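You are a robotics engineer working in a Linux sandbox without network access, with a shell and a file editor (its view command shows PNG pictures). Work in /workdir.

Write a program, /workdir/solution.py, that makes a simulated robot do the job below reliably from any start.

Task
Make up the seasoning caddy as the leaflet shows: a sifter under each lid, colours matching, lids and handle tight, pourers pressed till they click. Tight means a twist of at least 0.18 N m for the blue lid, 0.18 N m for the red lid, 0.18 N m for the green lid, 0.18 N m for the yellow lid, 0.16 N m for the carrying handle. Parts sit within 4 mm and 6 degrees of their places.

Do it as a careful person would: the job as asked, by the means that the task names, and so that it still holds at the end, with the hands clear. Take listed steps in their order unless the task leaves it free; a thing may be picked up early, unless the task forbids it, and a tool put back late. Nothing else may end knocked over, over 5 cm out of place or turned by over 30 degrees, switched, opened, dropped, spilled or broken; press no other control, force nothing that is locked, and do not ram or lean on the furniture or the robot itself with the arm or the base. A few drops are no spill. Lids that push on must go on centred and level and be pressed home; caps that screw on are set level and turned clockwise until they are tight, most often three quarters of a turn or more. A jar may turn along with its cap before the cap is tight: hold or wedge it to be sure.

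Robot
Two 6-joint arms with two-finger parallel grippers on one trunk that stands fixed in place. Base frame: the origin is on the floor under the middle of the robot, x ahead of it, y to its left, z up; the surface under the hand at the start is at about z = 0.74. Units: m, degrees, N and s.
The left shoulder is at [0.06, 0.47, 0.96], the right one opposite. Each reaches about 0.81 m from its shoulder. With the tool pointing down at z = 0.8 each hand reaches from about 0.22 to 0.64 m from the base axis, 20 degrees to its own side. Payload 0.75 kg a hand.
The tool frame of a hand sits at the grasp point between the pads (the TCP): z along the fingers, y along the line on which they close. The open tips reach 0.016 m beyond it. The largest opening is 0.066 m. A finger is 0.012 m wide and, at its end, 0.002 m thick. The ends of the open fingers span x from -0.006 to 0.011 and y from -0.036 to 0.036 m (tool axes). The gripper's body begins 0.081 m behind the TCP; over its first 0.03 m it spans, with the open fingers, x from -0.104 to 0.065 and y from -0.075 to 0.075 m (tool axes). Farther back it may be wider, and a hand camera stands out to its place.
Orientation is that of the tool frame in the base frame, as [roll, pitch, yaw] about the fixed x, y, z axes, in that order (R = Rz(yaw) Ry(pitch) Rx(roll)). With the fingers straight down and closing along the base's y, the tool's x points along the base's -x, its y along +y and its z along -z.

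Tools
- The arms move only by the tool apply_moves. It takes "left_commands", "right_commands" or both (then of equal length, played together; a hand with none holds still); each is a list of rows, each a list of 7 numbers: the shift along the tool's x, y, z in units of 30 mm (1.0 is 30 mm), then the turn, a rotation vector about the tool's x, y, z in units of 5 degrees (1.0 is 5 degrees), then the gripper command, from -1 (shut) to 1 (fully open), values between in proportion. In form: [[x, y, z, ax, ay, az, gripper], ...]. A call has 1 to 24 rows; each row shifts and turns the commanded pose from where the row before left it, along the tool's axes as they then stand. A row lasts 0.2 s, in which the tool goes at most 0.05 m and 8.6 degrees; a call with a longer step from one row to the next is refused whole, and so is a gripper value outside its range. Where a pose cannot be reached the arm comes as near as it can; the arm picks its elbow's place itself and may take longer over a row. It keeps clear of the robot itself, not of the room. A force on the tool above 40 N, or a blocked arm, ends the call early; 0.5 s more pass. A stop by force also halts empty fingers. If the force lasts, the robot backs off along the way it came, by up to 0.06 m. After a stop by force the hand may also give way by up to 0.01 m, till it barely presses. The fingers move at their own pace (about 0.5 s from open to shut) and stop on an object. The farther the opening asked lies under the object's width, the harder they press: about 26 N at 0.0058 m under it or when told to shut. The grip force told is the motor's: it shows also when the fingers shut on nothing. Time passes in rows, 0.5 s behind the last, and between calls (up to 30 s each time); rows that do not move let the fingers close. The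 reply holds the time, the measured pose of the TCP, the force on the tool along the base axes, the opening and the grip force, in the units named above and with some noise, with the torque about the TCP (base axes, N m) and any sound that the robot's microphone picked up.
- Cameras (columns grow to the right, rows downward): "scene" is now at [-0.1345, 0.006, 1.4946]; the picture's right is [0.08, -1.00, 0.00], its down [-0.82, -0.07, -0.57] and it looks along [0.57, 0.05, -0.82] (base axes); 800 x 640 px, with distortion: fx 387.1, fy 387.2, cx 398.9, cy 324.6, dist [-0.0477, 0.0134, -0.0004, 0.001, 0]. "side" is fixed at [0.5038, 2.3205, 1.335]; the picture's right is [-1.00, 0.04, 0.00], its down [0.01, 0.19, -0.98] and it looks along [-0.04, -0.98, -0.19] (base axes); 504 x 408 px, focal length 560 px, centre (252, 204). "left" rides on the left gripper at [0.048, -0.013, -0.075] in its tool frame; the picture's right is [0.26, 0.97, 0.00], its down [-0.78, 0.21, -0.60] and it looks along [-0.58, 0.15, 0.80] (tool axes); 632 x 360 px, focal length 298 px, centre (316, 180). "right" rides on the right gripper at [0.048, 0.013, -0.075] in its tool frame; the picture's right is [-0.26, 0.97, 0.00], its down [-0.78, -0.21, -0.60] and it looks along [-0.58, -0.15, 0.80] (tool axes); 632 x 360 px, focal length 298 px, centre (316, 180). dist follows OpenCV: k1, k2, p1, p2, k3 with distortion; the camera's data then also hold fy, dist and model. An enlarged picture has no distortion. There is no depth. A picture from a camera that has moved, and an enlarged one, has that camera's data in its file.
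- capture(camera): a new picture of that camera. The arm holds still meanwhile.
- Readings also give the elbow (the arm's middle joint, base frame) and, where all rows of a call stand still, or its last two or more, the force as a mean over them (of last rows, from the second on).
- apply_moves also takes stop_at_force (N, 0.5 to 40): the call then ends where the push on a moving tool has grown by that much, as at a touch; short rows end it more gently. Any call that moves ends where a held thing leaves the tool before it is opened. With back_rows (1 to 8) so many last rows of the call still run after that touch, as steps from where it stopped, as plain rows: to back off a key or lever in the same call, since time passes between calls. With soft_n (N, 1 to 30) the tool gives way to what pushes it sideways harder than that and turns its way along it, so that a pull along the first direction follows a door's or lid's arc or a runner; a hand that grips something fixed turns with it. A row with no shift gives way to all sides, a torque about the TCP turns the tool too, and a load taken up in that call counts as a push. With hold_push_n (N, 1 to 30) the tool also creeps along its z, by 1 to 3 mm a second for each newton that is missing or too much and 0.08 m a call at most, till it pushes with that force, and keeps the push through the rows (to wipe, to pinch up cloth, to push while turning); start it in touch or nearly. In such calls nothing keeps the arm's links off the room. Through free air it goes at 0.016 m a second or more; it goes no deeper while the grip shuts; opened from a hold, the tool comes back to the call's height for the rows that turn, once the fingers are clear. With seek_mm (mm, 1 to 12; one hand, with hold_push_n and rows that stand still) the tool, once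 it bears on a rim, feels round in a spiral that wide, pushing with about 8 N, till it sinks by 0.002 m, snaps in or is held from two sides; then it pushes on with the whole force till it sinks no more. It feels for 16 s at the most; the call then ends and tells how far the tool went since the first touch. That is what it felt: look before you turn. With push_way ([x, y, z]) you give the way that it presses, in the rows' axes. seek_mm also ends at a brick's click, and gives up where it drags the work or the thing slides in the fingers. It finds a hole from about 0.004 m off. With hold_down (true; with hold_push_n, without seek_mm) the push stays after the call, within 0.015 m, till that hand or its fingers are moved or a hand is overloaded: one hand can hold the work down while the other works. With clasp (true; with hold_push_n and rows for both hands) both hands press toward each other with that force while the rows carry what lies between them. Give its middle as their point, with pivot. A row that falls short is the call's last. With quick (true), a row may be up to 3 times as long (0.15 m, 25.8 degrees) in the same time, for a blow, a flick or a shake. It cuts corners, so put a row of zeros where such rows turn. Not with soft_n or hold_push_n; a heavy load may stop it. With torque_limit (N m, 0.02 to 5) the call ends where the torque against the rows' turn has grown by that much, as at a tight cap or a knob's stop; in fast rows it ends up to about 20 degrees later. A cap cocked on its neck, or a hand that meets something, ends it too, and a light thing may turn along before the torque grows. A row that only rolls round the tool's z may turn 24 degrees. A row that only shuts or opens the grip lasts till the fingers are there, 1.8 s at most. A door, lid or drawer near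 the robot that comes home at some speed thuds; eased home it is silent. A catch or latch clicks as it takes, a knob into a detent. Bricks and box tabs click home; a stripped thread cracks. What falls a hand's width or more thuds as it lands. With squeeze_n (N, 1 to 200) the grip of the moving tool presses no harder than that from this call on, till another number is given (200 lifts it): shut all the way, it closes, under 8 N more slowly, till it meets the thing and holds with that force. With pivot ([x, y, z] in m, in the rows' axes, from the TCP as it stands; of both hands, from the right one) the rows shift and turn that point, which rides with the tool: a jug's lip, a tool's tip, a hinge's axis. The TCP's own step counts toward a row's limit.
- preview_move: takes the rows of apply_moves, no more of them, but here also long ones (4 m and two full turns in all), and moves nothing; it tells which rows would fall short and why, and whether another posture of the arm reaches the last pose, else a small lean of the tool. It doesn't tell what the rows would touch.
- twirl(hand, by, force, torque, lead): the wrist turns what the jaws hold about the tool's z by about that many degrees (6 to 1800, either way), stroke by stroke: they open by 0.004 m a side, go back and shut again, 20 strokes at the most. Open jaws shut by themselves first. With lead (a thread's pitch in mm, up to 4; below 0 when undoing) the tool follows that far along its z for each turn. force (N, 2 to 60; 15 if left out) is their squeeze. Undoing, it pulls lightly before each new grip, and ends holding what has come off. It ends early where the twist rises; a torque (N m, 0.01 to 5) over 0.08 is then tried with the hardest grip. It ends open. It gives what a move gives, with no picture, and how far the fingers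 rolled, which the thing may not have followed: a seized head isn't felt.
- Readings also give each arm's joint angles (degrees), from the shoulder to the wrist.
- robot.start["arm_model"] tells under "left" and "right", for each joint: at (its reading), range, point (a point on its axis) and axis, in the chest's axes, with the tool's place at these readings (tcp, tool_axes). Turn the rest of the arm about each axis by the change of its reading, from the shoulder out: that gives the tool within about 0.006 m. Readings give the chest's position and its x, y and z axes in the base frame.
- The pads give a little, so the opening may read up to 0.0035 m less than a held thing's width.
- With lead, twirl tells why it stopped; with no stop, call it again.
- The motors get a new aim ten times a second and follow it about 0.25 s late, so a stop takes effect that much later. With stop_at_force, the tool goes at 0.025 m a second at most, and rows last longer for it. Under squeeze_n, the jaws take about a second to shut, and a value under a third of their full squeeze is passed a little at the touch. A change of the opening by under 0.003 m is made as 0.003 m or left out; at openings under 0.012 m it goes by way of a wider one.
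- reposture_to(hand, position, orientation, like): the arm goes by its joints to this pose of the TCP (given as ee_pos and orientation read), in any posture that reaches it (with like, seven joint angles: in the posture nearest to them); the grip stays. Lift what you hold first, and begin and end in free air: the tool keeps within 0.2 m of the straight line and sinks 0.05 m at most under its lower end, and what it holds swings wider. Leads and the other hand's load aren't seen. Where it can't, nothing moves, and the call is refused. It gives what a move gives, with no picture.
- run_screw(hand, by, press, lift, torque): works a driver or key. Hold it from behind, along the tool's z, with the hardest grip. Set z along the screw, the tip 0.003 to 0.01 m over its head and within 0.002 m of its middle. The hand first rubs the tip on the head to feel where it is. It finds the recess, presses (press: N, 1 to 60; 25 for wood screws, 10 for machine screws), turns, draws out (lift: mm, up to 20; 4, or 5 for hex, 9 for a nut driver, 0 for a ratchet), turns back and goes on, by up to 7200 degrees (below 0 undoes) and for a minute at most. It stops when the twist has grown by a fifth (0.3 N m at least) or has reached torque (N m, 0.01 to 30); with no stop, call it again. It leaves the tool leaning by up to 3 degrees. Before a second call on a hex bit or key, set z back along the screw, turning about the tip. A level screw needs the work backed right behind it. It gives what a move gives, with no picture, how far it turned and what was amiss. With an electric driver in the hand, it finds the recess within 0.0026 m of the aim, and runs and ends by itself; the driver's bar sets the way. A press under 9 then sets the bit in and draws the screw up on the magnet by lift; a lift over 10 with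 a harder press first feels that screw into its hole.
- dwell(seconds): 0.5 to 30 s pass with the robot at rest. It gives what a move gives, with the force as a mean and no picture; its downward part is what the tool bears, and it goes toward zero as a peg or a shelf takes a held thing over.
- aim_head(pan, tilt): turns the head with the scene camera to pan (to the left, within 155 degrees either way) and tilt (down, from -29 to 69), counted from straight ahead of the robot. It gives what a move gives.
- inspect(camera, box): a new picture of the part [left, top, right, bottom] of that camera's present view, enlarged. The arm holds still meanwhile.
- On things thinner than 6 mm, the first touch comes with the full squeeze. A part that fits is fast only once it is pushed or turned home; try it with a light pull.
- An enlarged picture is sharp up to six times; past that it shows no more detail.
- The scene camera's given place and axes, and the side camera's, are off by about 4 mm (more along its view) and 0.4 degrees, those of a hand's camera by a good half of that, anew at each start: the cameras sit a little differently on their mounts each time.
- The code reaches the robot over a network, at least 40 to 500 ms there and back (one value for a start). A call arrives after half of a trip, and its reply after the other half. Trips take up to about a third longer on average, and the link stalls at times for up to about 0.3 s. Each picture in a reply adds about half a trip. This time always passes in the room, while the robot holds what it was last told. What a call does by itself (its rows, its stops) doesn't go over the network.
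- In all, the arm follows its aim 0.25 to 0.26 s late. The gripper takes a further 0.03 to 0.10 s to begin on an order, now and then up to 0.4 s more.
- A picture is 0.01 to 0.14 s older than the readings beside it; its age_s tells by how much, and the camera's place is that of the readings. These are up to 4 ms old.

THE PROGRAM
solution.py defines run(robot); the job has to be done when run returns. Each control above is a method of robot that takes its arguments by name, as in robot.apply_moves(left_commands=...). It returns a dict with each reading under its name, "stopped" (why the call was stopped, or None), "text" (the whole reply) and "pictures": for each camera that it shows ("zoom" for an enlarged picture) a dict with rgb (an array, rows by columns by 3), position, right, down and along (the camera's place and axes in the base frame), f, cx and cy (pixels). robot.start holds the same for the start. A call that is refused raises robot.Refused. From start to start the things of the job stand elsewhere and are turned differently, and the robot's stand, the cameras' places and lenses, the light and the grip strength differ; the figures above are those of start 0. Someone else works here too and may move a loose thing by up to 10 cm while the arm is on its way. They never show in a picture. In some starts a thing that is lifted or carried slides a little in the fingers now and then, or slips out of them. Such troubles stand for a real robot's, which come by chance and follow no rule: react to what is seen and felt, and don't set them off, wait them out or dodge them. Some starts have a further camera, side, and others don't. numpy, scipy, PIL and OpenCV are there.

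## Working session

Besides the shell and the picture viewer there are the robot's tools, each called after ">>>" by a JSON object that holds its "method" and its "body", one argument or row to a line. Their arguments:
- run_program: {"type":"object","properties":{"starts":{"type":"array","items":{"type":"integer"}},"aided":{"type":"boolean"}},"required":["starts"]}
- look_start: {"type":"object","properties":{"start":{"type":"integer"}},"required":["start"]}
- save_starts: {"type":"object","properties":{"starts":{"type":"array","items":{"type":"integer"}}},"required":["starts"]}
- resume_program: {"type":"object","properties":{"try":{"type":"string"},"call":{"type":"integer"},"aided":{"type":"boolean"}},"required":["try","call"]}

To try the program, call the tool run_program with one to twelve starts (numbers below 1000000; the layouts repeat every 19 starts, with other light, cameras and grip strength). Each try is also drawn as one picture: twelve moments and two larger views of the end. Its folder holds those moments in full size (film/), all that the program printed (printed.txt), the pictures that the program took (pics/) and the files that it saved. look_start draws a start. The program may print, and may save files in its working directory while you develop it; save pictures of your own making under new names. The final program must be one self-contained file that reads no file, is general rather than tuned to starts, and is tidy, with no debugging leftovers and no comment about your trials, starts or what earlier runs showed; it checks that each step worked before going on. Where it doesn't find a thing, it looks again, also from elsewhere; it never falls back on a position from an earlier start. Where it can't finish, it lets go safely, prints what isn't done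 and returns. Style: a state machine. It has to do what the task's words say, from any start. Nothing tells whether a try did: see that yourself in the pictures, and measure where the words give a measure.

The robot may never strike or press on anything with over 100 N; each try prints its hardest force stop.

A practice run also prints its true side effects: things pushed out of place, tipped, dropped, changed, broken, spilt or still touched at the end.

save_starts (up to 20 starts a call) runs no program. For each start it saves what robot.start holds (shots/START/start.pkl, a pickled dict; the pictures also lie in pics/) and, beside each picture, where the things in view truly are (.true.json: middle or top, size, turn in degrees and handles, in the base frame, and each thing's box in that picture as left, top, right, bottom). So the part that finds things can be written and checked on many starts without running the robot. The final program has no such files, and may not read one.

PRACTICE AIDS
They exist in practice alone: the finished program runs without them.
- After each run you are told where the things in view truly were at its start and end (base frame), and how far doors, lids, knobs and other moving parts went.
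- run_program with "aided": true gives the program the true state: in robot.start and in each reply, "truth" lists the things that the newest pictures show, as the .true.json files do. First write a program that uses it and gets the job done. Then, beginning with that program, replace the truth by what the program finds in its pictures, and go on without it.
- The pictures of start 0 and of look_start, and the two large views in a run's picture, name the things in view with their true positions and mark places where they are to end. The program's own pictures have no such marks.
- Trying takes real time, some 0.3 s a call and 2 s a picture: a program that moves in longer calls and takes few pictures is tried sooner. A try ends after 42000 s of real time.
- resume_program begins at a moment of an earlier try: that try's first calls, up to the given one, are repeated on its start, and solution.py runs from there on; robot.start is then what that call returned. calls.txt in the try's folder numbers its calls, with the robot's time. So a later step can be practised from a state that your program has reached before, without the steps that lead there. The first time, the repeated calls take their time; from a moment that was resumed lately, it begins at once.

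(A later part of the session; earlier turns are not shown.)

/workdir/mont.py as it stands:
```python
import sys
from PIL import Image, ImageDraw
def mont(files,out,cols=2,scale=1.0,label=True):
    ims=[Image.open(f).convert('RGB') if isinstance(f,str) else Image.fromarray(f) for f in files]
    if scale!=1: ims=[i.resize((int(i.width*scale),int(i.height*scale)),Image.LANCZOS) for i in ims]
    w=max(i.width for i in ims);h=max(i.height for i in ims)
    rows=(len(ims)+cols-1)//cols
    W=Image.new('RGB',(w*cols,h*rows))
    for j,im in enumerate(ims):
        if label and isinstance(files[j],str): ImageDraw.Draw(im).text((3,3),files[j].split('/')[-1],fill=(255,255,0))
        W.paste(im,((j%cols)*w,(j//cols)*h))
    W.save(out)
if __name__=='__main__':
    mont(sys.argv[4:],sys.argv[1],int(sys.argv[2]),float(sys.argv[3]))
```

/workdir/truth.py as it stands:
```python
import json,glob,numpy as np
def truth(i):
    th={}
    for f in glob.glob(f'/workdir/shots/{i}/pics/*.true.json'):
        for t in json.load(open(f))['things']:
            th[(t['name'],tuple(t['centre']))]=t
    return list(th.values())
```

View /workdir/tmp/a.png

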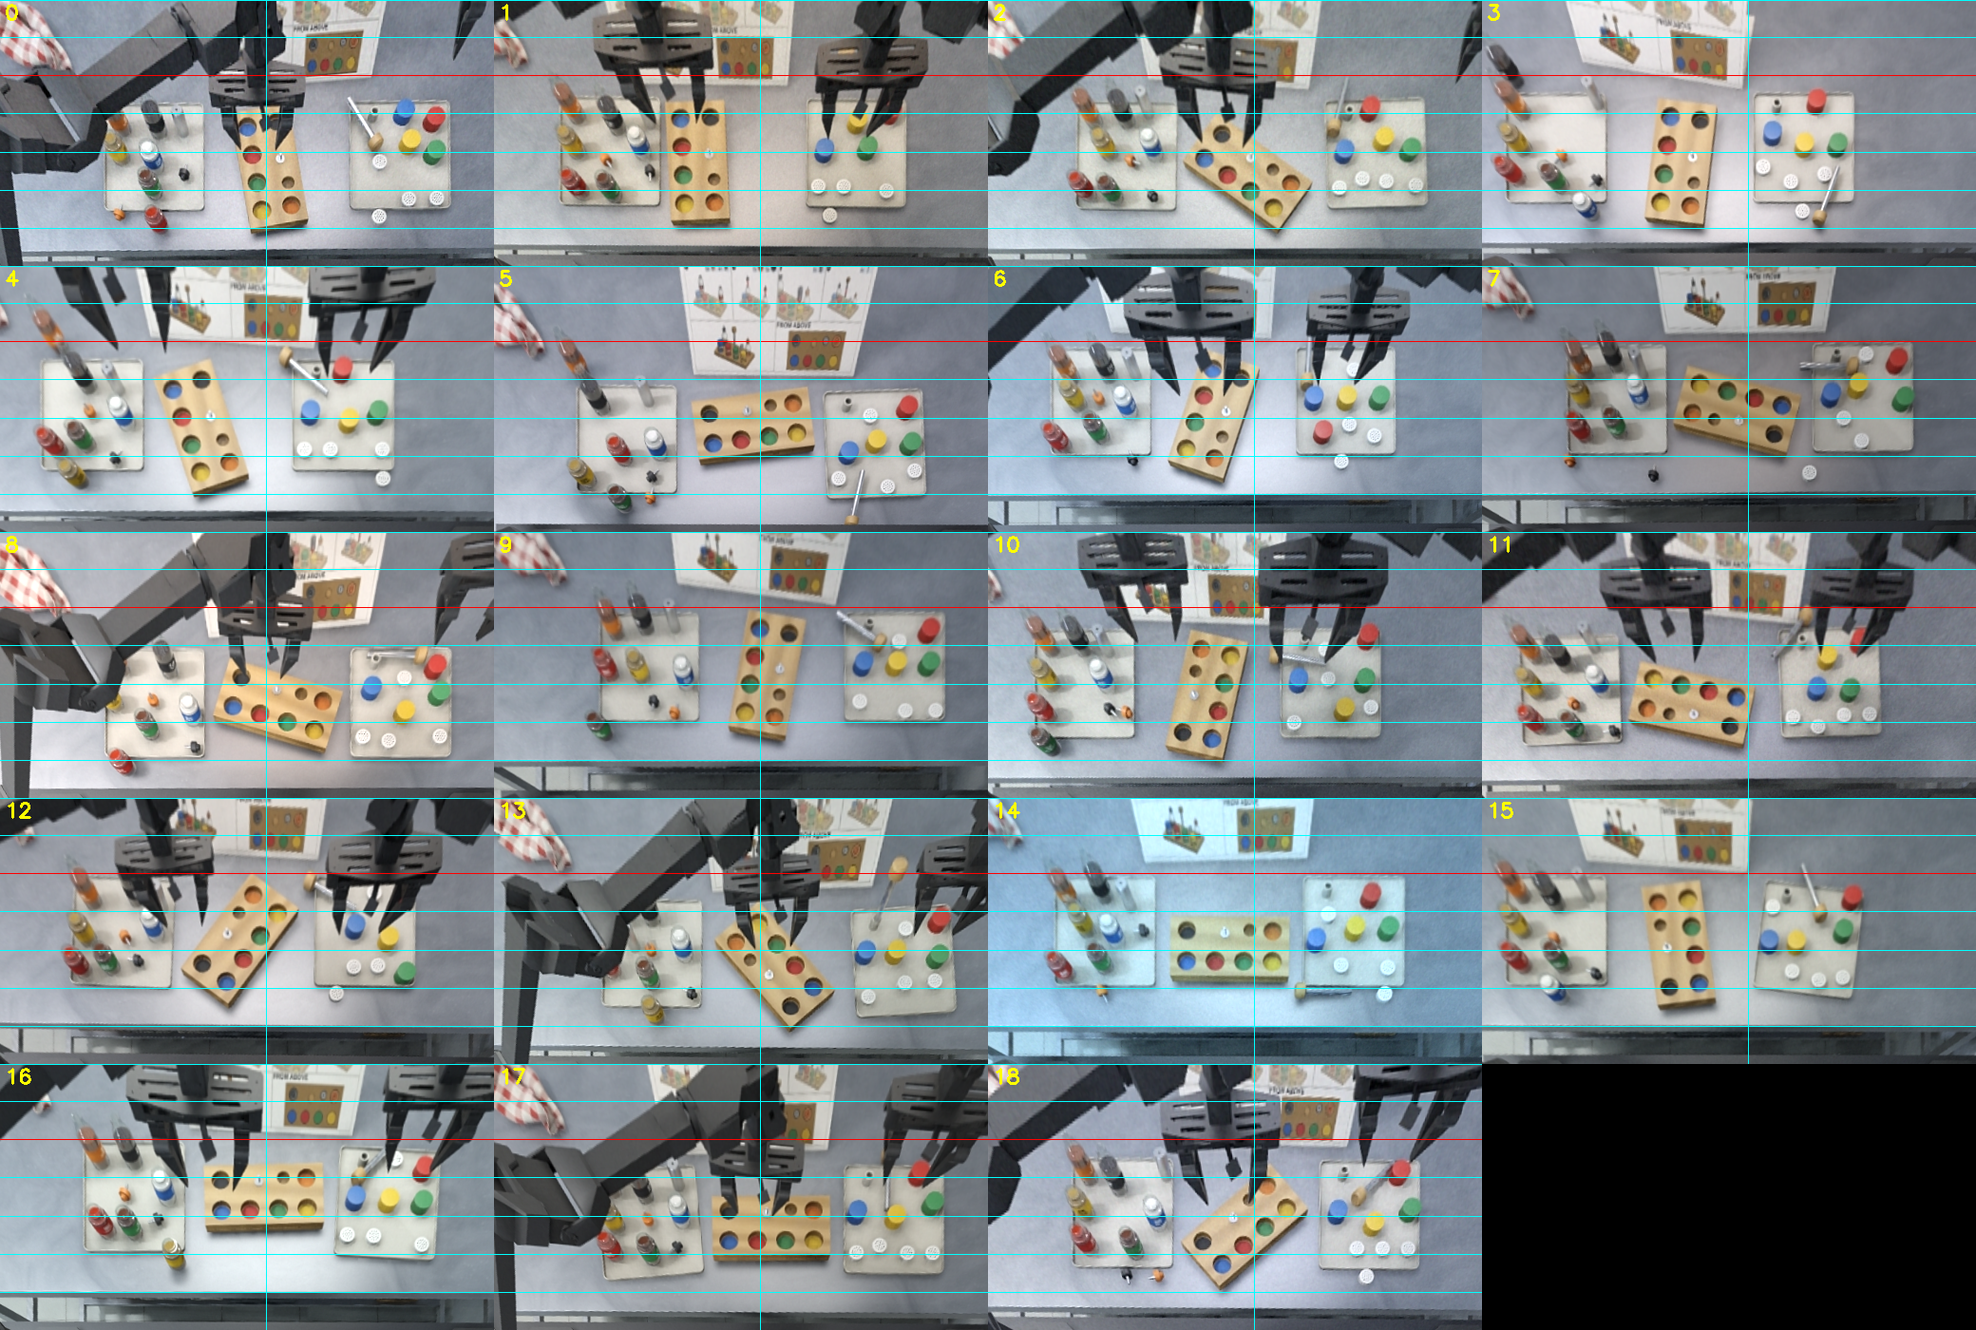

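```bash
cd /workdir; cat src/00_head.py src/10_geom.py src/20_arm.py src/30_view.py
```

```text
"""Makes up the seasoning caddy in the order of its leaflet.

Lengths are in metres and angles in radians unless a name says otherwise.
"""
import copy
import itertools

import cv2
import numpy as np
from scipy.spatial.transform import Rotation

DEG = np.pi / 180
UP = np.array([0.0, 0.0, 1.0])
TABLE = 0.74


class Trouble(Exception):
    """A step did not work out; the message says what was seen or felt."""


# ---------------------------------------------------------------- geometry

def rot_x(a):
    c, s = np.cos(a), np.sin(a)
    return np.array([[1.0, 0, 0], [0, c, -s], [0, s, c]])


def rot_y(a):
    c, s = np.cos(a), np.sin(a)
    return np.array([[c, 0, s], [0, 1.0, 0], [-s, 0, c]])


def rot_z(a):
    c, s = np.cos(a), np.sin(a)
    return np.array([[c, -s, 0], [s, c, 0], [0, 0, 1.0]])


def rot(vector):
    return cv2.Rodrigues(np.asarray(vector, float))[0]


def rot_vector(R):
    return Rotation.from_matrix(R).as_rotvec()


def norm(v):
    return np.linalg.norm(v, axis=-1)


def unit(v):
    v = np.asarray(v, float)
    return v / np.maximum(norm(v), 1e-12)[..., None]


def wrap(a):
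    return (a + np.pi) % (2 * np.pi) - np.pi


def bearing(v):
    return np.arctan2(v[1], v[0])


def heading(a):
    """Level unit vectors at the bearings a."""
    a = np.asarray(a, float)
    return np.stack([np.cos(a), np.sin(a), 0 * a], -1)


def at_height(p, z):
    return np.array([p[0], p[1], z])


def between(a, b):
    """The smallest rotation that turns direction a into direction b."""
    axis = np.cross(a, b)
    return rot(unit(axis) * np.arctan2(norm(axis), np.dot(a, b)))


def angle_between(a, b):
    return np.arctan2(norm(np.cross(a, b)), np.dot(a, b))


def hand_axes(yaw, tilt=0.0):
    """Fingers down and leaning by tilt toward the bearing yaw, the hand's camera on the other side."""
    return rot_z(yaw) @ rot_y(np.pi - tilt)


def gauss_newton(residual, x, steps=3, scale=None):
    """Least squares; with scale, its first residuals are weighted down beyond that size.

    residual(x) returns (measured residuals, prior residuals). Returns x and its information matrix.
    """
    x = np.array(x, float)
    for _ in range(steps):
        data, prior = residual(x)
        r = np.concatenate([data, prior])
        J = np.stack([(np.concatenate(residual(x + 1e-6 * e)) - r) / 1e-6 for e in np.eye(len(x))], 1)
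        step = np.zeros(len(x))
        for _ in range(4 if scale else 1):
            w = np.ones(len(r))
            if scale:
                w[:len(data)] = 1 / (1 + ((r + J @ step)[:len(data)] / scale) ** 2)
            info = J.T @ (J * w[:, None]) + 1e-9 * np.eye(len(x))
            step = -np.linalg.solve(info, J.T @ (w * r))
        x += step
    return x, info


# ---------------------------------------------------------------- arms

UPPER_ARM = np.array([0.05955, 0.0, 0.3])
FOREARM = 0.3
TOOL = 0.1996
OPEN = 0.066
# The readings hold only while the elbow stays well bent.
JOINT_LOW = np.array([-170, -100, 35, -150, 20, -171]) * DEG
JOINT_HIGH = np.array([170, 64, 165, 150, 121, 171]) * DEG
STIFFNESS = np.array([70.0, 146.0, 140.0, 25.0, 35.0, 18.0])
FRICTION_PLAY = np.array([0.22, 0.70, 0.42, 0.12, 0.18, 0.35]) * DEG
# Calibration: five joint offsets, shift and turn of the base, shift and turn of the camera.
CALIBRATION_SPREAD = np.concatenate([np.array([1, 1, 5, 4, 4]) * DEG, [0.01] * 3, np.array([0.5, 0.5, 2]) * DEG,
                                     [0.003] * 3, [0.3 * DEG] * 3])


def chain(q):
    """TCP, tool axes, joint points and joint axes, from the shoulder, for the joint angles q."""
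    waist = rot_z(q[0])
    upper = waist @ rot_y(q[1])
    fore = upper @ rot_y(q[2])
    elbow = upper @ UPPER_ARM
    wrist = elbow + FOREARM * fore[:, 2]
    rolled = fore @ rot_z(q[3])
    R = rolled @ rot_y(q[4]) @ rot_z(q[5])
    points = np.array([0 * elbow, 0 * elbow, elbow, wrist, wrist, wrist])
    axes = np.array([UP, waist[:, 1], waist[:, 1], fore[:, 2], rolled[:, 1], R[:, 2]])
    return wrist + TOOL * R[:, 2], R, points, axes


def inverse(p, R, roll):
    """Joint angles for a pose from the shoulder, the last one nearest to roll; None if out of reach."""
    wrist = p - TOOL * R[:, 2]
    upper, bend = norm(UPPER_ARM), np.arctan2(UPPER_ARM[0], UPPER_ARM[2])
    c = (wrist @ wrist - upper ** 2 - FOREARM ** 2) / (2 * upper * FOREARM)
    if abs(c) > 1:
        return None
    e = np.arccos(c)
    waist = bearing(wrist)
    shoulder = (np.arctan2(norm(wrist[:2]), wrist[2]) - bend
                - np.arctan2(FOREARM * np.sin(e), upper + FOREARM * np.cos(e)))
    M = (rot_z(waist) @ rot_y(shoulder + e + bend)).T @ R
    last = roll + wrap(np.arctan2(M[2, 1], -M[2, 0]) - roll)
    return np.array([waist, shoulder, e + bend, np.arctan2(M[1, 2], M[0, 2]), np.arccos(np.clip(M[2, 2], -1, 1)), last])


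def wrench_torques(q, force, torque=(0, 0, 0)):
    """The joint torques with which the tool exerts this force and torque at the TCP."""
    p, _, points, axes = chain(q)
    return np.cross(axes, p - points) @ np.asarray(force, float) + axes @ np.asarray(torque, float)


def sag(q):
    """How far each motor's aim must lead its joint to bear the arm's weight."""
    _, R, points, axes = chain(q)
    upper, fore, tool = (axes @ np.cross(v, 9.81 * UP) for v in (points[2], points[3] - points[2], R[:, 2]))
    return np.array([0, 0.2 * upper[1] + 0.225 * fore[1] - 0.2, 0.2 * fore[2], 0.07 * tool[3], 0.025 * tool[4], 0]) * DEG


class Arm:
    """One arm: its calibrated kinematics, and moves that make up for its soft, rubbing joints."""

    def __init__(self, robot, name):
        self.robot, self.name = robot, name
        self.side = 1.0 if name == "right" else -1.0
        model = robot.start["arm_model"][name]
        self.shoulder = np.array(robot.start["chest position"]) + model["point"][1]
        self.calibration = np.zeros(len(CALIBRATION_SPREAD))
        self.lens = np.array([0.0477, 0.0126 * self.side, -0.0752])
        along = unit([-0.5769, -0.1528 * self.side, 0.8024])
        right = unit(np.cross(along, -UP))
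        self.lens_axes = np.stack([right, np.cross(along, right), along], 1) * [-1, -1, 1]
        self.opening = OPEN
        self.load = 0.0
        self.way = np.ones(6)
        self.read(robot.start)
        self.aim = self.q + sag(self.q)

    # -- kinematics

    def read(self, reply):
        get = lambda key: np.array(reply[f"{self.name}_{key}"], float)
        angles = get("joint angles")[[0, 1, 3, 4, 5, 6]] * DEG * [self.side, 1, 1, self.side, 1, self.side]
        R = Rotation.from_euler("xyz", get("orientation"), degrees=True).as_matrix()
        q = inverse(get("ee_pos") - self.shoulder, R, angles[5])
        self.q = angles if q is None or np.abs(q - angles).max() > DEG else q
        self.width, self.grip_force = float(get("grip_width")), float(get("grip_force"))
        self.force, self.torque = get("force"), get("ft_torque")
        self.reply = reply

    def pose(self, q=None, calibration=None):
        """Where the TCP truly is at the joint readings q, and its axes."""
        c = self.calibration if calibration is None else calibration
        p, R = chain((self.q if q is None else q) + np.r_[0, c[:5]])[:2]
        base = rot(c[8:11])
        return self.shoulder + c[5:8] + base @ p, base @ R

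    def mount(self, calibration=None):
        """The camera's place and axes in the tool frame."""
        c = self.calibration if calibration is None else calibration
        return self.lens + c[11:14], self.lens_axes @ rot(c[14:17])

    def camera(self, q=None, calibration=None):
        p, R = self.pose(q, calibration)
        lens, axes = self.mount(calibration)
        return p + R @ lens, R @ axes

    def solve(self, p, R, roll=0.0, margin=0.0):
        """The joint readings that put the TCP truly at this pose, or None."""
        c = self.calibration
        base = rot(c[8:11])
        q = inverse(base.T @ (p - self.shoulder - c[5:8]), base.T @ R, roll + c[4])
        if q is None:
            return None
        q -= np.r_[0, c[:5]]
        return q if np.all(q > JOINT_LOW + margin) and np.all(q < JOINT_HIGH - margin) else None

    def path(self, poses, start=None):
        """Joint readings along a list of poses, or None if one is out of reach."""
        qs = [self.q if start is None else start]
        for p, R in poses:
            qs.append(self.solve(p, R, qs[-1][5]))
            if qs[-1] is None:
                return None
        return qs[1:]

    # -- moves

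    def lead(self, q, force=(0, 0, 0), torque=(0, 0, 0)):
        """How far the aims lead the joints, friction apart, when the tool exerts this force and torque."""
        return sag(q) + wrench_torques(q, np.asarray(force) + 9.81 * self.load * UP, torque) / STIFFNESS

    def send(self, aims, openings=None, **options):
        """Runs the motors' aims through these joint angles, a row each."""
        rows, ends = [], []
        last = self.aim
        for k, aim in enumerate(aims):
            (p0, R0), (p1, R1) = chain(last)[:2], chain(aim)[:2]
            turn = max(norm(rot_vector(R0.T @ R1)), np.abs(aim - last).max() / 2)
            parts = int(max(1, np.ceil(norm(p1 - p0) / 0.045), np.ceil(turn / (8 * DEG))))
            if openings is not None:
                self.opening = openings[k]
            for q in np.linspace(last, aim, parts + 1)[1:]:
                p1, R1 = chain(q)[:2]
                rows.append([*(R0.T @ (p1 - p0) / 0.03), *(rot_vector(R0.T @ R1) / (5 * DEG)),
                             np.clip(2 * self.opening / OPEN - 1, -1, 1)])
                ends.append(q)
                p0, R0 = p1, R1
            last = aim
        for k in range(0, len(rows), 24):
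            commands = {f"{self.name}_commands": np.array(rows[k:k + 24]).tolist()}
            reply = self.robot.apply_moves(**commands, **options)
            self.read(reply)
            self.aim = ends[k:k + 24][-1]
            if reply["stopped"]:
                self.find_aim()
                return reply["stopped"]
        return None

    def find_aim(self):
        """Works out the motors' aims from the force reading, after a call was cut short."""
        _, _, points, axes = chain(self.q)
        torques = np.r_[np.cross(axes[:3], points[3] - points[:3]) @ self.force, axes[3:] @ self.torque]
        self.aim = self.q + sag(self.q) - torques / STIFFNESS

    def follow(self, qs, force=(0, 0, 0), torque=(0, 0, 0), **options):
        """Moves through the joint readings qs, a row each. Returns why it was stopped, or None."""
        aims, last = [], self.q
            ahead = qs[min(k + 1, len(qs) - 1)] - last
            self.way = np.where(np.abs(ahead) > 0.03 * DEG, np.sign(ahead), self.way)
            aims.append(q + self.lead(q, force, torque) + self.way * FRICTION_PLAY)
            last = q
        return self.send(aims, **options)

    def settle(self, q, within=0.0005, tries=4):
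        """Nudges the joints until the TCP rests at the readings q. Returns how far off it stays."""
        goal, goal_R = chain(q)[:2]
        for k in range(tries + 1):
            p, R = chain(self.q)[:2]
            off = norm(p - goal)
            if k == tries or (off < within and norm(rot_vector(R.T @ goal_R)) < within * 1000 * DEG):
                return off
            error = q - self.q
            moving = np.abs(error) > np.array([0.02, 0.02, 0.04, 0.08, 0.06, 0.2]) * DEG
            self.way = np.where(moving, np.sign(error), self.way)
            lead = self.lead(q)
            play = np.maximum(self.way * (self.aim - self.q - lead), FRICTION_PLAY)
            self.send([np.where(moving, q + lead + self.way * play, self.aim)])

    def line(self, p, R=None, step=0.03, turn=6 * DEG):
        """Joint readings along a straight, eased move to this pose, or None."""
        p0, R0 = self.pose()
        vector = np.zeros(3) if R is None else rot_vector(R @ R0.T)
        count = int(max(1, np.ceil(1.3 * norm(p - p0) / step), np.ceil(1.3 * norm(vector) / turn)))
        return self.path([(p0 + s * (p - p0), rot(s * vector) @ R0) for s in eased(count)])

    def swing(self, q):
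        """Goes to the joint readings q by the joints, through free air."""
        aim = q + self.lead(q)
        count = int(max(2, np.ceil(norm(chain(q)[0] - chain(self.q)[0]) / 0.03),
                        np.ceil(np.abs(aim - self.aim).max() / (7 * DEG))))
        return self.follow([self.q + s * (q - self.q) for s in eased(count)])

    def restart(self, q):
        """Goes to q by an absolute order, after which the motors' aims are known exactly."""
        aim = q + self.lead(q)
        p, R = chain(aim)[:2]
        like = np.insert(aim * [self.side, 1, 1, self.side, 1, self.side], 2, 0) / DEG
        self.read(self.robot.reposture_to(
            hand=self.name, position=(p + self.shoulder).tolist(), like=like.tolist(),
            orientation=Rotation.from_matrix(R).as_euler("xyz", degrees=True).tolist()))
        self.aim = aim

    def grip(self, opening, **options):
        return self.send([self.aim], [opening], **options)


def eased(count):
    """Shares of a move after each of its rows, slower at both ends."""
    s = np.arange(1, count + 1) / count
    return s - 0.6 * np.sin(2 * np.pi * s) / (2 * np.pi) if count > 2 else s


# ---------------------------------------------------------------- pictures

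class View:
    """A picture with its camera's place p and axes R (right, down, along)."""

    def __init__(self, picture, pose=None, gain=(1, 1, 1)):
        self.raw = np.asarray(picture["rgb"])
        self.rgb = self.raw.astype(np.float32) * np.float32(gain)
        self.size = np.array(self.raw.shape[1::-1])
        self.focal = np.array([picture["f"], picture.get("fy", picture["f"])], float)
        self.centre = np.array([picture["cx"], picture["cy"]], float) - 0.5
        self.dist = picture.get("dist")
        u, _, vt = np.linalg.svd(np.array([picture["right"], picture["down"], picture["along"]], float).T)
        self.p, self.R = pose or (np.array(picture["position"], float), u @ vt)
        self.hidden = np.zeros(self.raw.shape[:2], np.float32)

    def moved(self, x, about):
        """The same picture, its camera turned by x[:3] about a point and shifted by x[3:]."""
        view, turn = copy.copy(self), rot(x[:3])
        view.p, view.R = about + turn @ (self.p - about) + x[3:], turn @ self.R
        return view

    def project(self, points):
        d = (np.asarray(points, float) - self.p) @ self.R
        n = d[..., :2] / np.maximum(d[..., 2:], 1e-3)
        if self.dist is not None:
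            k1, k2, p1, p2, k3 = self.dist
            x, y = n[..., 0], n[..., 1]
            r2 = np.minimum(x * x + y * y, 4.0)
            g = 1 + r2 * (k1 + r2 * (k2 + r2 * k3))
            n = np.stack([x * g + 2 * p1 * x * y + p2 * (r2 + 2 * x * x),
                          y * g + 2 * p2 * x * y + p1 * (r2 + 2 * y * y)], -1)
        return n * self.focal + self.centre

    def ray(self, pixels):
        n = (np.asarray(pixels, float) - self.centre) / self.focal
        if self.dist is not None:
            n = cv2.undistortPoints(n.reshape(-1, 1, 2), np.eye(3), np.array(self.dist, float)).reshape(n.shape)
        return np.concatenate([n, np.ones_like(n[..., :1])], -1) @ self.R.T

    def on_level(self, pixels, z):
        """The points at height z that these pixels show."""
        d = self.ray(pixels)
        return self.p + d * ((z - self.p[2]) / d[..., 2])[..., None]

    def scale(self, point):
        """Pixels to the metre at this point."""
        return self.focal[0] / max((point - self.p) @ self.R[:, 2], 0.02)

    def shows(self, pixels, margin=2):
        inside = np.all((pixels > margin) & (pixels < self.size - 1 - margin), -1)
        return inside & (sample(self.hidden, pixels) < 0.01)

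    def hide(self, points, grow=0):
        """Marks what lies behind the convex hull of these points as unseen."""
        pixels = np.clip(self.project(points), -5000, 5000).astype(np.int32)
        hull = cv2.convexHull(pixels)
        cv2.fillConvexPoly(self.hidden, hull, 1.0)
        if grow:
            cv2.polylines(self.hidden, [hull], True, 1.0, 2 * int(grow) + 1)


def sample(image, pixels):
    """The image's values at these pixels, interpolated."""
    pixels = np.asarray(pixels, np.float32)
    shape = pixels.shape[:-1]
    count = int(np.prod(shape))
    flat = np.zeros((-(-max(count, 1) // 1024) * 1024, 2), np.float32)
    flat[:count] = pixels.reshape(-1, 2)
    out = cv2.remap(image, flat.reshape(-1, 1024, 2), None, cv2.INTER_LINEAR, borderMode=cv2.BORDER_REPLICATE)
    return out.reshape(len(flat), -1)[:count].reshape(shape + image.shape[2:])


def blur(image, sigma):
    return cv2.GaussianBlur(image, (0, 0), sigma)


def chroma(rgb):
    """Colour apart from brightness: red against green, and yellow against blue."""
    r, g, b = np.moveaxis(np.asarray(rgb, np.float32), -1, 0)
    total = r + g + b + 30
    return np.stack([(r - g) / total, (0.5 * (r + g) - b) / total], -1)


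def level_grid(low, high, z, cell):
    """Points of a level rectangle, x down its rows and y along them."""
    x, y = np.meshgrid(np.arange(low[0], high[0], cell), np.arange(low[1], high[1], cell), indexing="ij")
    return np.stack([x, y, np.full_like(x, z)], -1)


def trace(view, points, inward, reach, likeness=None, least=5.0):
    """Looks for an edge across each point, within reach pixels.

    inward points to the thing's own side of each edge, and likeness rates colours as the thing's.
    Returns the pixels found, the edges' normals, and which points found one.
    """
    start = view.project(points)
    along = unit(view.project(points + 1e-4 * inward[1]) - start)
    normal = along[:, ::-1] * [1, -1]
    normal *= np.where(np.sum((view.project(points + 1e-4 * inward[0]) - start) * normal, 1) < 0, -1, 1)[:, None]
    steps = np.arange(-np.ceil(reach) - 3, np.ceil(reach) + 3.01, 0.5)
    grid = start[:, None] + normal[:, None] * steps[:, None]
    profile = sum(sample(view.rgb, grid + k * along[:, None]) for k in (-1.5, -0.5, 0.5, 1.5)) / 4
    profile = cv2.GaussianBlur(profile, (7, 1), 1.2, sigmaY=0.01)
    slope = norm(profile[:, 6:-4] - profile[:, 4:-6])
    steps = steps[5:-5]
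    score = slope * np.exp(-0.5 * (steps / reach) ** 2)
    if likeness:
        inner, outer = likeness(profile[:, 10:]), likeness(profile[:, :-10])
        score *= inner * (1.2 - outer)
    score[:, [0, -1]] = 0
    score[:, 1:-1] *= (slope[:, 1:-1] >= slope[:, 2:]) & (slope[:, 1:-1] >= slope[:, :-2])
    rows, best = np.arange(len(points)), np.clip(score.argmax(1), 1, len(steps) - 2)
    a, b, c = (slope[rows, best + k] for k in (-1, 0, 1))
    found = start + normal * (steps[best] + 0.25 * (a - c) / np.minimum(a - 2 * b + c, -1e-6))[:, None]
    seen = view.shows(start) & view.shows(found + 2 * normal) & view.shows(found - 2 * normal)
    return found, normal, seen & (score[rows, best] > least), seen
```

```bash
cd /workdir; cat dv.py build.py cal1.py; cat exp/e4.py; ls . exp runs tmp
```

```text
import pickle,sys,json,glob,os,time
from PIL import Image
from mont import mont
from truth import truth
for _f in sorted(glob.glob('/workdir/src/*.py')): exec(compile(open(_f).read(),_f,'exec'))
np.set_printoptions(precision=4,suppress=True,linewidth=180)
def load(d,n):
    f=glob.glob(f'/workdir/runs/{d}/pics/{n:03d}_*.png')[0]
    p=json.load(open(f[:-3]+'json')); p['rgb']=np.array(Image.open(f).convert('RGB')); return p
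class Fake:
    def __init__(s,start): s.start=start
def start(i): return pickle.load(open(f'/workdir/shots/{i}/start.pkl','rb'))
def dots(im,px,col=(255,0,255),r=0):
    for u in np.asarray(px).reshape(-1,2):
        if np.all(np.abs(u)<5000): cv2.circle(im,(int(round(u[0])),int(round(u[1]))),r,col,-1)
    return im
import sys,glob
src=''.join(open(f).read() for f in sorted(glob.glob('/workdir/src/*.py')))
for f in sys.argv[1:]: src+='\n\n'+open(f).read()
open('/workdir/solution.py','w').write(src.rstrip()+'\n')
compile(src,'solution.py','exec')
from dev import *
from scipy.optimize import least_squares
TOP=0.765
WELLS={'blue':(-.108,-.038,.0242),'red':(-.036,-.038,.0242),'green':(.036,-.038,.0242),'yellow':(.108,-.038,.0242),'black':(-.108,.038,.0232),'orange':(.108,.038,.0232),'holder':(.05,.04,.0162)}
def model():
    P=[];N=[];ids=[]
    for k,(x,y,r) in enumerate(WELLS.values()):
        a=np.linspace(0,2*np.pi,40,endpoint=False); n=np.stack([np.cos(a),np.sin(a),0*a],1)
        P.append(np.array([x,y,0])+r*n);N.append(n);ids+=[k]*40
    for s in (1,-1):
        x=np.linspace(-.145,.145,50);P.append(np.stack([x,0*x+s*.075,0*x],1));N.append(np.tile([0,-s,0],(50,1)));ids+=[7+(s<0)]*50
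        y=np.linspace(-.07,.07,25);P.append(np.stack([0*y+s*.15,y,0*y],1));N.append(np.tile([-s,0,0],(25,1)));ids+=[9+(s<0)]*25
    return np.vstack(P),np.vstack(N).astype(float),np.array(ids)
MP,MN,MI=model()
def woodmap(rgb):
    hsv=cv2.cvtColor(cv2.GaussianBlur(rgb,(0,0),1),cv2.COLOR_RGB2HSV).astype(float)
    return (hsv[...,0]>10)&(hsv[...,0]<32)&(hsv[...,1]>35)&(hsv[...,1]<135)&(hsv[...,2]>95)
def sample(im,uv):
    m=uv.astype(np.float32); return cv2.remap(im,m[...,0],m[...,1],cv2.INTER_LINEAR,borderMode=cv2.BORDER_REPLICATE)
def fitview(v,Mc,pc,coarse=True):
    P=MP@Mc.T+pc;N=MN@Mc.T;T=np.cross(N,[0,0,1])
    wm=woodmap(v.rgb).astype(np.float32); H,W=wm.shape
    dark=cv2.dilate((cv2.GaussianBlur(v.rgb,(0,0),1).max(2)<75).astype(np.uint8),np.ones((1,1)))
    if coarse:
        sc=cv2.GaussianBlur(wm,(0,0),1.5);best=(-1e9,);R0=v.R.copy()
        A=P+N*.005;B=P-N*.005
        for step,rng in ((.012,11),(.004,3)):
          for rz_ in np.arange(-3,4)*step*2:
            v.R=R0@rz(rz_)
            for a in np.arange(-rng,rng+1)*step:
              for b in np.arange(-rng,rng+1)*step:
                v.R=R0@rz(rz_)@rx(a)@ry(b)
                ua,ub=v.px(A[::3]),v.px(B[::3]);ok=(ua[:,0]>0)&(ua[:,0]<W-1)&(ua[:,1]>0)&(ua[:,1]<H-1)&(ub[:,0]>0)&(ub[:,0]<W-1)&(ub[:,1]>0)&(ub[:,1]<H-1)
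                ua=ua[ok].astype(int);ub=ub[ok].astype(int)
                s=(sc[ua[:,1],ua[:,0]]-sc[ub[:,1],ub[:,0]]).sum()
                if s>best[0]:best=(s,v.R.copy())
          R0=best[1]
        v.R=R0
    im=cv2.GaussianBlur(v.rgb.astype(np.float32),(0,0),.7)
    for reach in (9,7,5,3,2,2):
        u=v.px(P);t=v.px(P+T*1e-4)-u;t/=np.linalg.norm(t,axis=1)[:,None];n=np.stack([t[:,1],-t[:,0]],1);n*=np.sign(((v.px(P+N*1e-4)-u)*n).sum(1))[:,None]
        s=np.arange(-reach-2,reach+2.01,.5)
        g=u[:,None]+n[:,None]*s[None,:,None]
        pr=sum(sample(im,g+t[:,None]*k) for k in(-1,0,1))/3;w=sample(wm,g+n[:,None]*2.5)
        gr=np.linalg.norm(pr[:,2:]-pr[:,:-2],axis=2);ss=s[1:-1]
        sc=gr*w[:,1:-1]*np.exp(-(ss/reach)**2/2)*(abs(ss)<=reach)
        sc[:,1:-1]*=(gr[:,1:-1]>=gr[:,2:])&(gr[:,1:-1]>=gr[:,:-2])
        k=np.clip(sc.argmax(1),1,len(ss)-2);i=np.arange(len(P));a,b,c=gr[i,k-1],gr[i,k],gr[i,k+1]
        off=ss[k]+.25*(a-c)/np.minimum(a-2*b+c,-1e-6)
        ok=(sc.max(1)>5)&(u[:,0]>3)&(u[:,0]<W-4)&(u[:,1]>3)&(u[:,1]<H-4)
        tg=u+n*off[:,None];R0=v.R.copy();p0=v.p.copy()
        def res(x):
            v.R=Rot.from_rotvec(x[:3]).as_matrix()@R0;v.p=p0+x[3:]
            return ((v.px(P[ok])-tg[ok])*n[ok]).sum(1)
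        o=least_squares(res,np.zeros(6),loss='cauchy',f_scale=max(.3,reach/6),x_scale=[1,1,1,.3,.3,.3]);r=res(o.x)
    good=abs(r)<.7
    return dict(n=good.sum(),nall=ok.sum(),rms=np.sqrt((r[good]**2).mean()),idx=np.where(ok)[0][good],tg=tg[ok][good],nn=n[ok][good],R=v.R.copy(),p=v.p.copy())
if __name__=='__main__':
  for st in sys.argv[1:]:
    L=pickle.load(open(f'runs/004_start{st}/log.pkl','rb'))
    c=[t for t in L[0][1]['truth'] if 'caddy' in t['name']][0];Mc=rz(np.radians(c['yaw']));pc=np.array([*c['centre'][:2],TOP])
    out=[]
    for x in L[2:]:
        v=View(x[2]);R0=v.R.copy();p0=v.p.copy()
        f=fitview(v,Mc,pc)
        h=x[0];p,R=pose(x[1],h);D=v.R@R0.T;pt=v.p+D@(p-p0)
        f.update(h=h,q=joints(x[1],h),tp=p,tR=R,R0=R0,p0=p0,qc=x[5],F=x[1][h+'_mean force'],Tq=x[1][h+'_ft_torque'],Mc=Mc,pc=pc,f=v.f);out.append(f)
        if st==sys.argv[1] and len(out)%3==0:print(h[0],f['n'],f['nall'],'%.2f'%f['rms'],np.degrees(f['q']).round(0),'rot(tool)',np.degrees(R.T@Rot.from_matrix(D).as_rotvec()).round(1),'dp',((pt-p)*1000).round(1),'dp(tool)',(R.T@(pt-p)*1000).round(1))
    pickle.dump(out,open(f'tmp/cal{st}.pkl','wb'))
import pickle
def run(robot):
    arms=[Arm(robot,h) for h in ('left','right')]
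    for a in arms:
        a.restart(a.solve(np.array([0.22,-0.66*a.side,1.05]),hand_axes(-50*DEG*a.side)))
    robot.aim_head(pan=8,tilt=50)
    r=robot.capture(camera='scene'); v=View(r['pictures']['scene']); out=[r['pictures']['scene']]
    for y in (.45,.08,-.28):
        px=v.project([[x,y+dy,z] for x in (.25,.7) for dy in (-.21,.21) for z in (.74,.8)])
        out.append(robot.inspect(camera='scene',box=[*np.maximum(px.min(0),0).tolist(),*np.minimum(px.max(0),v.size).tolist()])['pictures']['zoom'])
    pickle.dump(out,open('log.pkl','wb'))
.:
build.py
cal1.py
cal2.py
cal3.py
dev.py
dv.py
exp
mont.py
old
pics
runs
shots
solution.py
src
start0
tmp
truth.py

exp:
e1.py
e2.py
e3.py
e4.py

runs:
002_start0
003_start0
004_start0
004_start13
004_start8
005_start13
006_start16
007_start14
007_start15
007_start3
007_start5
007_start7
007_start9

tmp:
a.png
b.png
cal0.pkl
cal13.pkl
cal8.pkl
m0.png
m1.png
m2.png
m3.png
t.py
```

```bash
cd /workdir; ls runs/002_start0/pics | head -50; ls runs/002_start0; cat truth.py; python3 -c "
from truth import truth
for t in truth(0): print(t)
"
```

```text
000_left.json
000_left.png
000_right.json
000_right.png
000_scene.json
000_scene.png
000_side.json
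000_side.png
003_scene.json
003_scene.png
004_zoom.json
004_zoom.png
005_zoom.json
005_zoom.png
006_zoom.json
006_zoom.png
007_zoom.json
007_zoom.png
008_zoom.json
008_zoom.png
009_zoom.json
009_zoom.png
010_zoom.json
010_zoom.png
011_zoom.json
011_zoom.png
012_zoom.json
012_zoom.png
013_zoom.json
013_zoom.png
calls.txt
film
film.png
pics
printed.txt
solution.py
import json,glob,numpy as np
def truth(i):
    th={}
    for f in glob.glob(f'/workdir/shots/{i}/pics/*.true.json'):
        for t in json.load(open(f))['things']:
            th[(t['name'],tuple(t['centre']))]=t
    return list(th.values())
{'name': 'bamboo caddy', 'centre': [0.448, -0.01, 0.761], 'size': [0.3, 0.15, 0.042], 'yaw': -170.0, 'tilt': 0, 'foot_top_z': [0.74, 0.782], 'box': [162, 0, 363, 242]}
{'name': 'salt jar', 'centre': [0.466, 0.286, 0.779], 'size': [0.046, 0.046, 0.07], 'yaw': 54.0, 'tilt': 0, 'foot_top_z': [0.744, 0.814], 'box': [518, 175, 532, 184]}
{'name': 'sifter', 'centre': [0.468, -0.296, 0.749], 'size': [0.038, 0.038, 0.01], 'yaw': -125.0, 'tilt': 0, 'foot_top_z': [0.744, 0.754]}
{'name': 'chilli jar', 'centre': [0.309, 0.276, 0.775], 'size': [0.046, 0.046, 0.07], 'yaw': -66.0, 'tilt': 0, 'foot_top_z': [0.74, 0.81], 'box': [575, 27, 632, 98]}
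{'name': 'sifter', 'centre': [0.37, -0.37, 0.749], 'size': [0.038, 0.038, 0.01], 'yaw': 69.0, 'tilt': 0, 'foot_top_z': [0.744, 0.754]}
{'name': 'pepper jar', 'centre': [0.398, 0.29, 0.779], 'size': [0.046, 0.046, 0.07], 'yaw': -90.0, 'tilt': 0, 'foot_top_z': [0.744, 0.814], 'box': [528, 124, 620, 194]}
{'name': 'sifter', 'centre': [0.372, -0.442, 0.749], 'size': [0.038, 0.038, 0.01], 'yaw': 88.0, 'tilt': 0, 'foot_top_z': [0.744, 0.754]}
{'name': 'cumin jar', 'centre': [0.488, 0.375, 0.779], 'size': [0.046, 0.046, 0.07], 'yaw': -90.0, 'tilt': 0, 'foot_top_z': [0.744, 0.814]}
{'name': 'sifter', 'centre': [0.328, -0.295, 0.745], 'size': [0.038, 0.038, 0.01], 'yaw': 90.0, 'tilt': 0, 'foot_top_z': [0.74, 0.75]}
{'name': 'soy cruet', 'centre': [0.555, 0.277, 0.796], 'size': [0.044, 0.044, 0.104], 'yaw': 126.0, 'tilt': 0, 'foot_top_z': [0.744, 0.848]}
{'name': 'vinegar cruet', 'centre': [0.561, 0.371, 0.796], 'size': [0.044, 0.044, 0.104], 'yaw': -94.0, 'tilt': 0, 'foot_top_z': [0.744, 0.848], 'box': [504, 248, 581, 327]}
{'name': 'toothpick holder', 'centre': [0.555, 0.214, 0.774], 'size': [0.03, 0.03, 0.061], 'yaw': -81.0, 'tilt': 0, 'foot_top_z': [0.744, 0.805], 'box': [411, 223, 436, 275]}
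{'name': 'blue lid', 'centre': [0.592, -0.358, 0.755], 'size': [0.047, 0.047, 0.023], 'yaw': -87.0, 'tilt': 0, 'foot_top_z': [0.744, 0.767]}
{'name': 'red lid', 'centre': [0.573, -0.435, 0.755], 'size': [0.047, 0.047, 0.023], 'yaw': -90.0, 'tilt': 0, 'foot_top_z': [0.744, 0.767]}
{'name': 'green lid', 'centre': [0.488, -0.435, 0.755], 'size': [0.047, 0.047, 0.023], 'yaw': -90.0, 'tilt': 0, 'foot_top_z': [0.744, 0.767]}
{'name': 'yellow lid', 'centre': [0.515, -0.372, 0.755], 'size': [0.047, 0.047, 0.023], 'yaw': 86.0, 'tilt': 0, 'foot_top_z': [0.744, 0.767]}
```

View /workdir/start0/pics/000_scene.png

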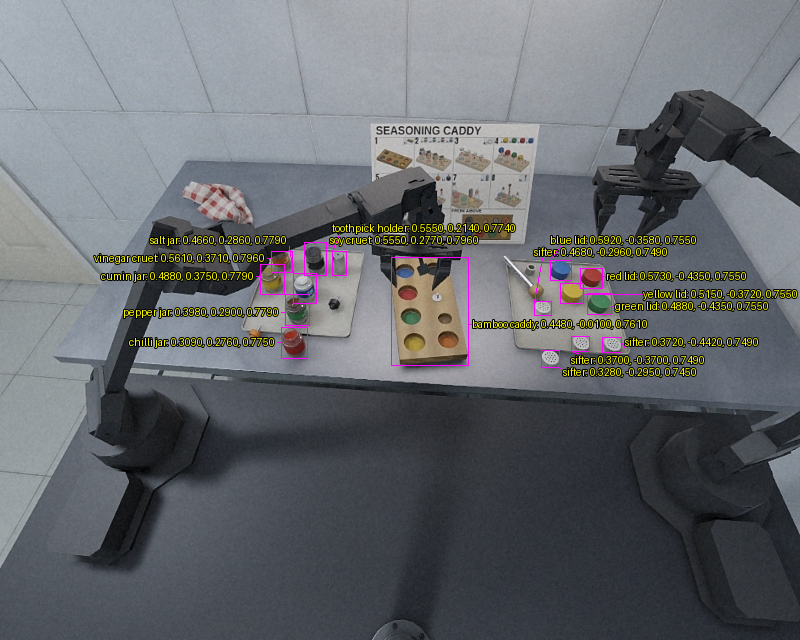

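```bash
cd /workdir; python3 mont.py tmp/a.png 3 0.66 runs/002_start0/pics/00[4-9]_zoom.png runs/002_start0/pics/01[0-2]_zoom.png
```

```text
(no output)
```

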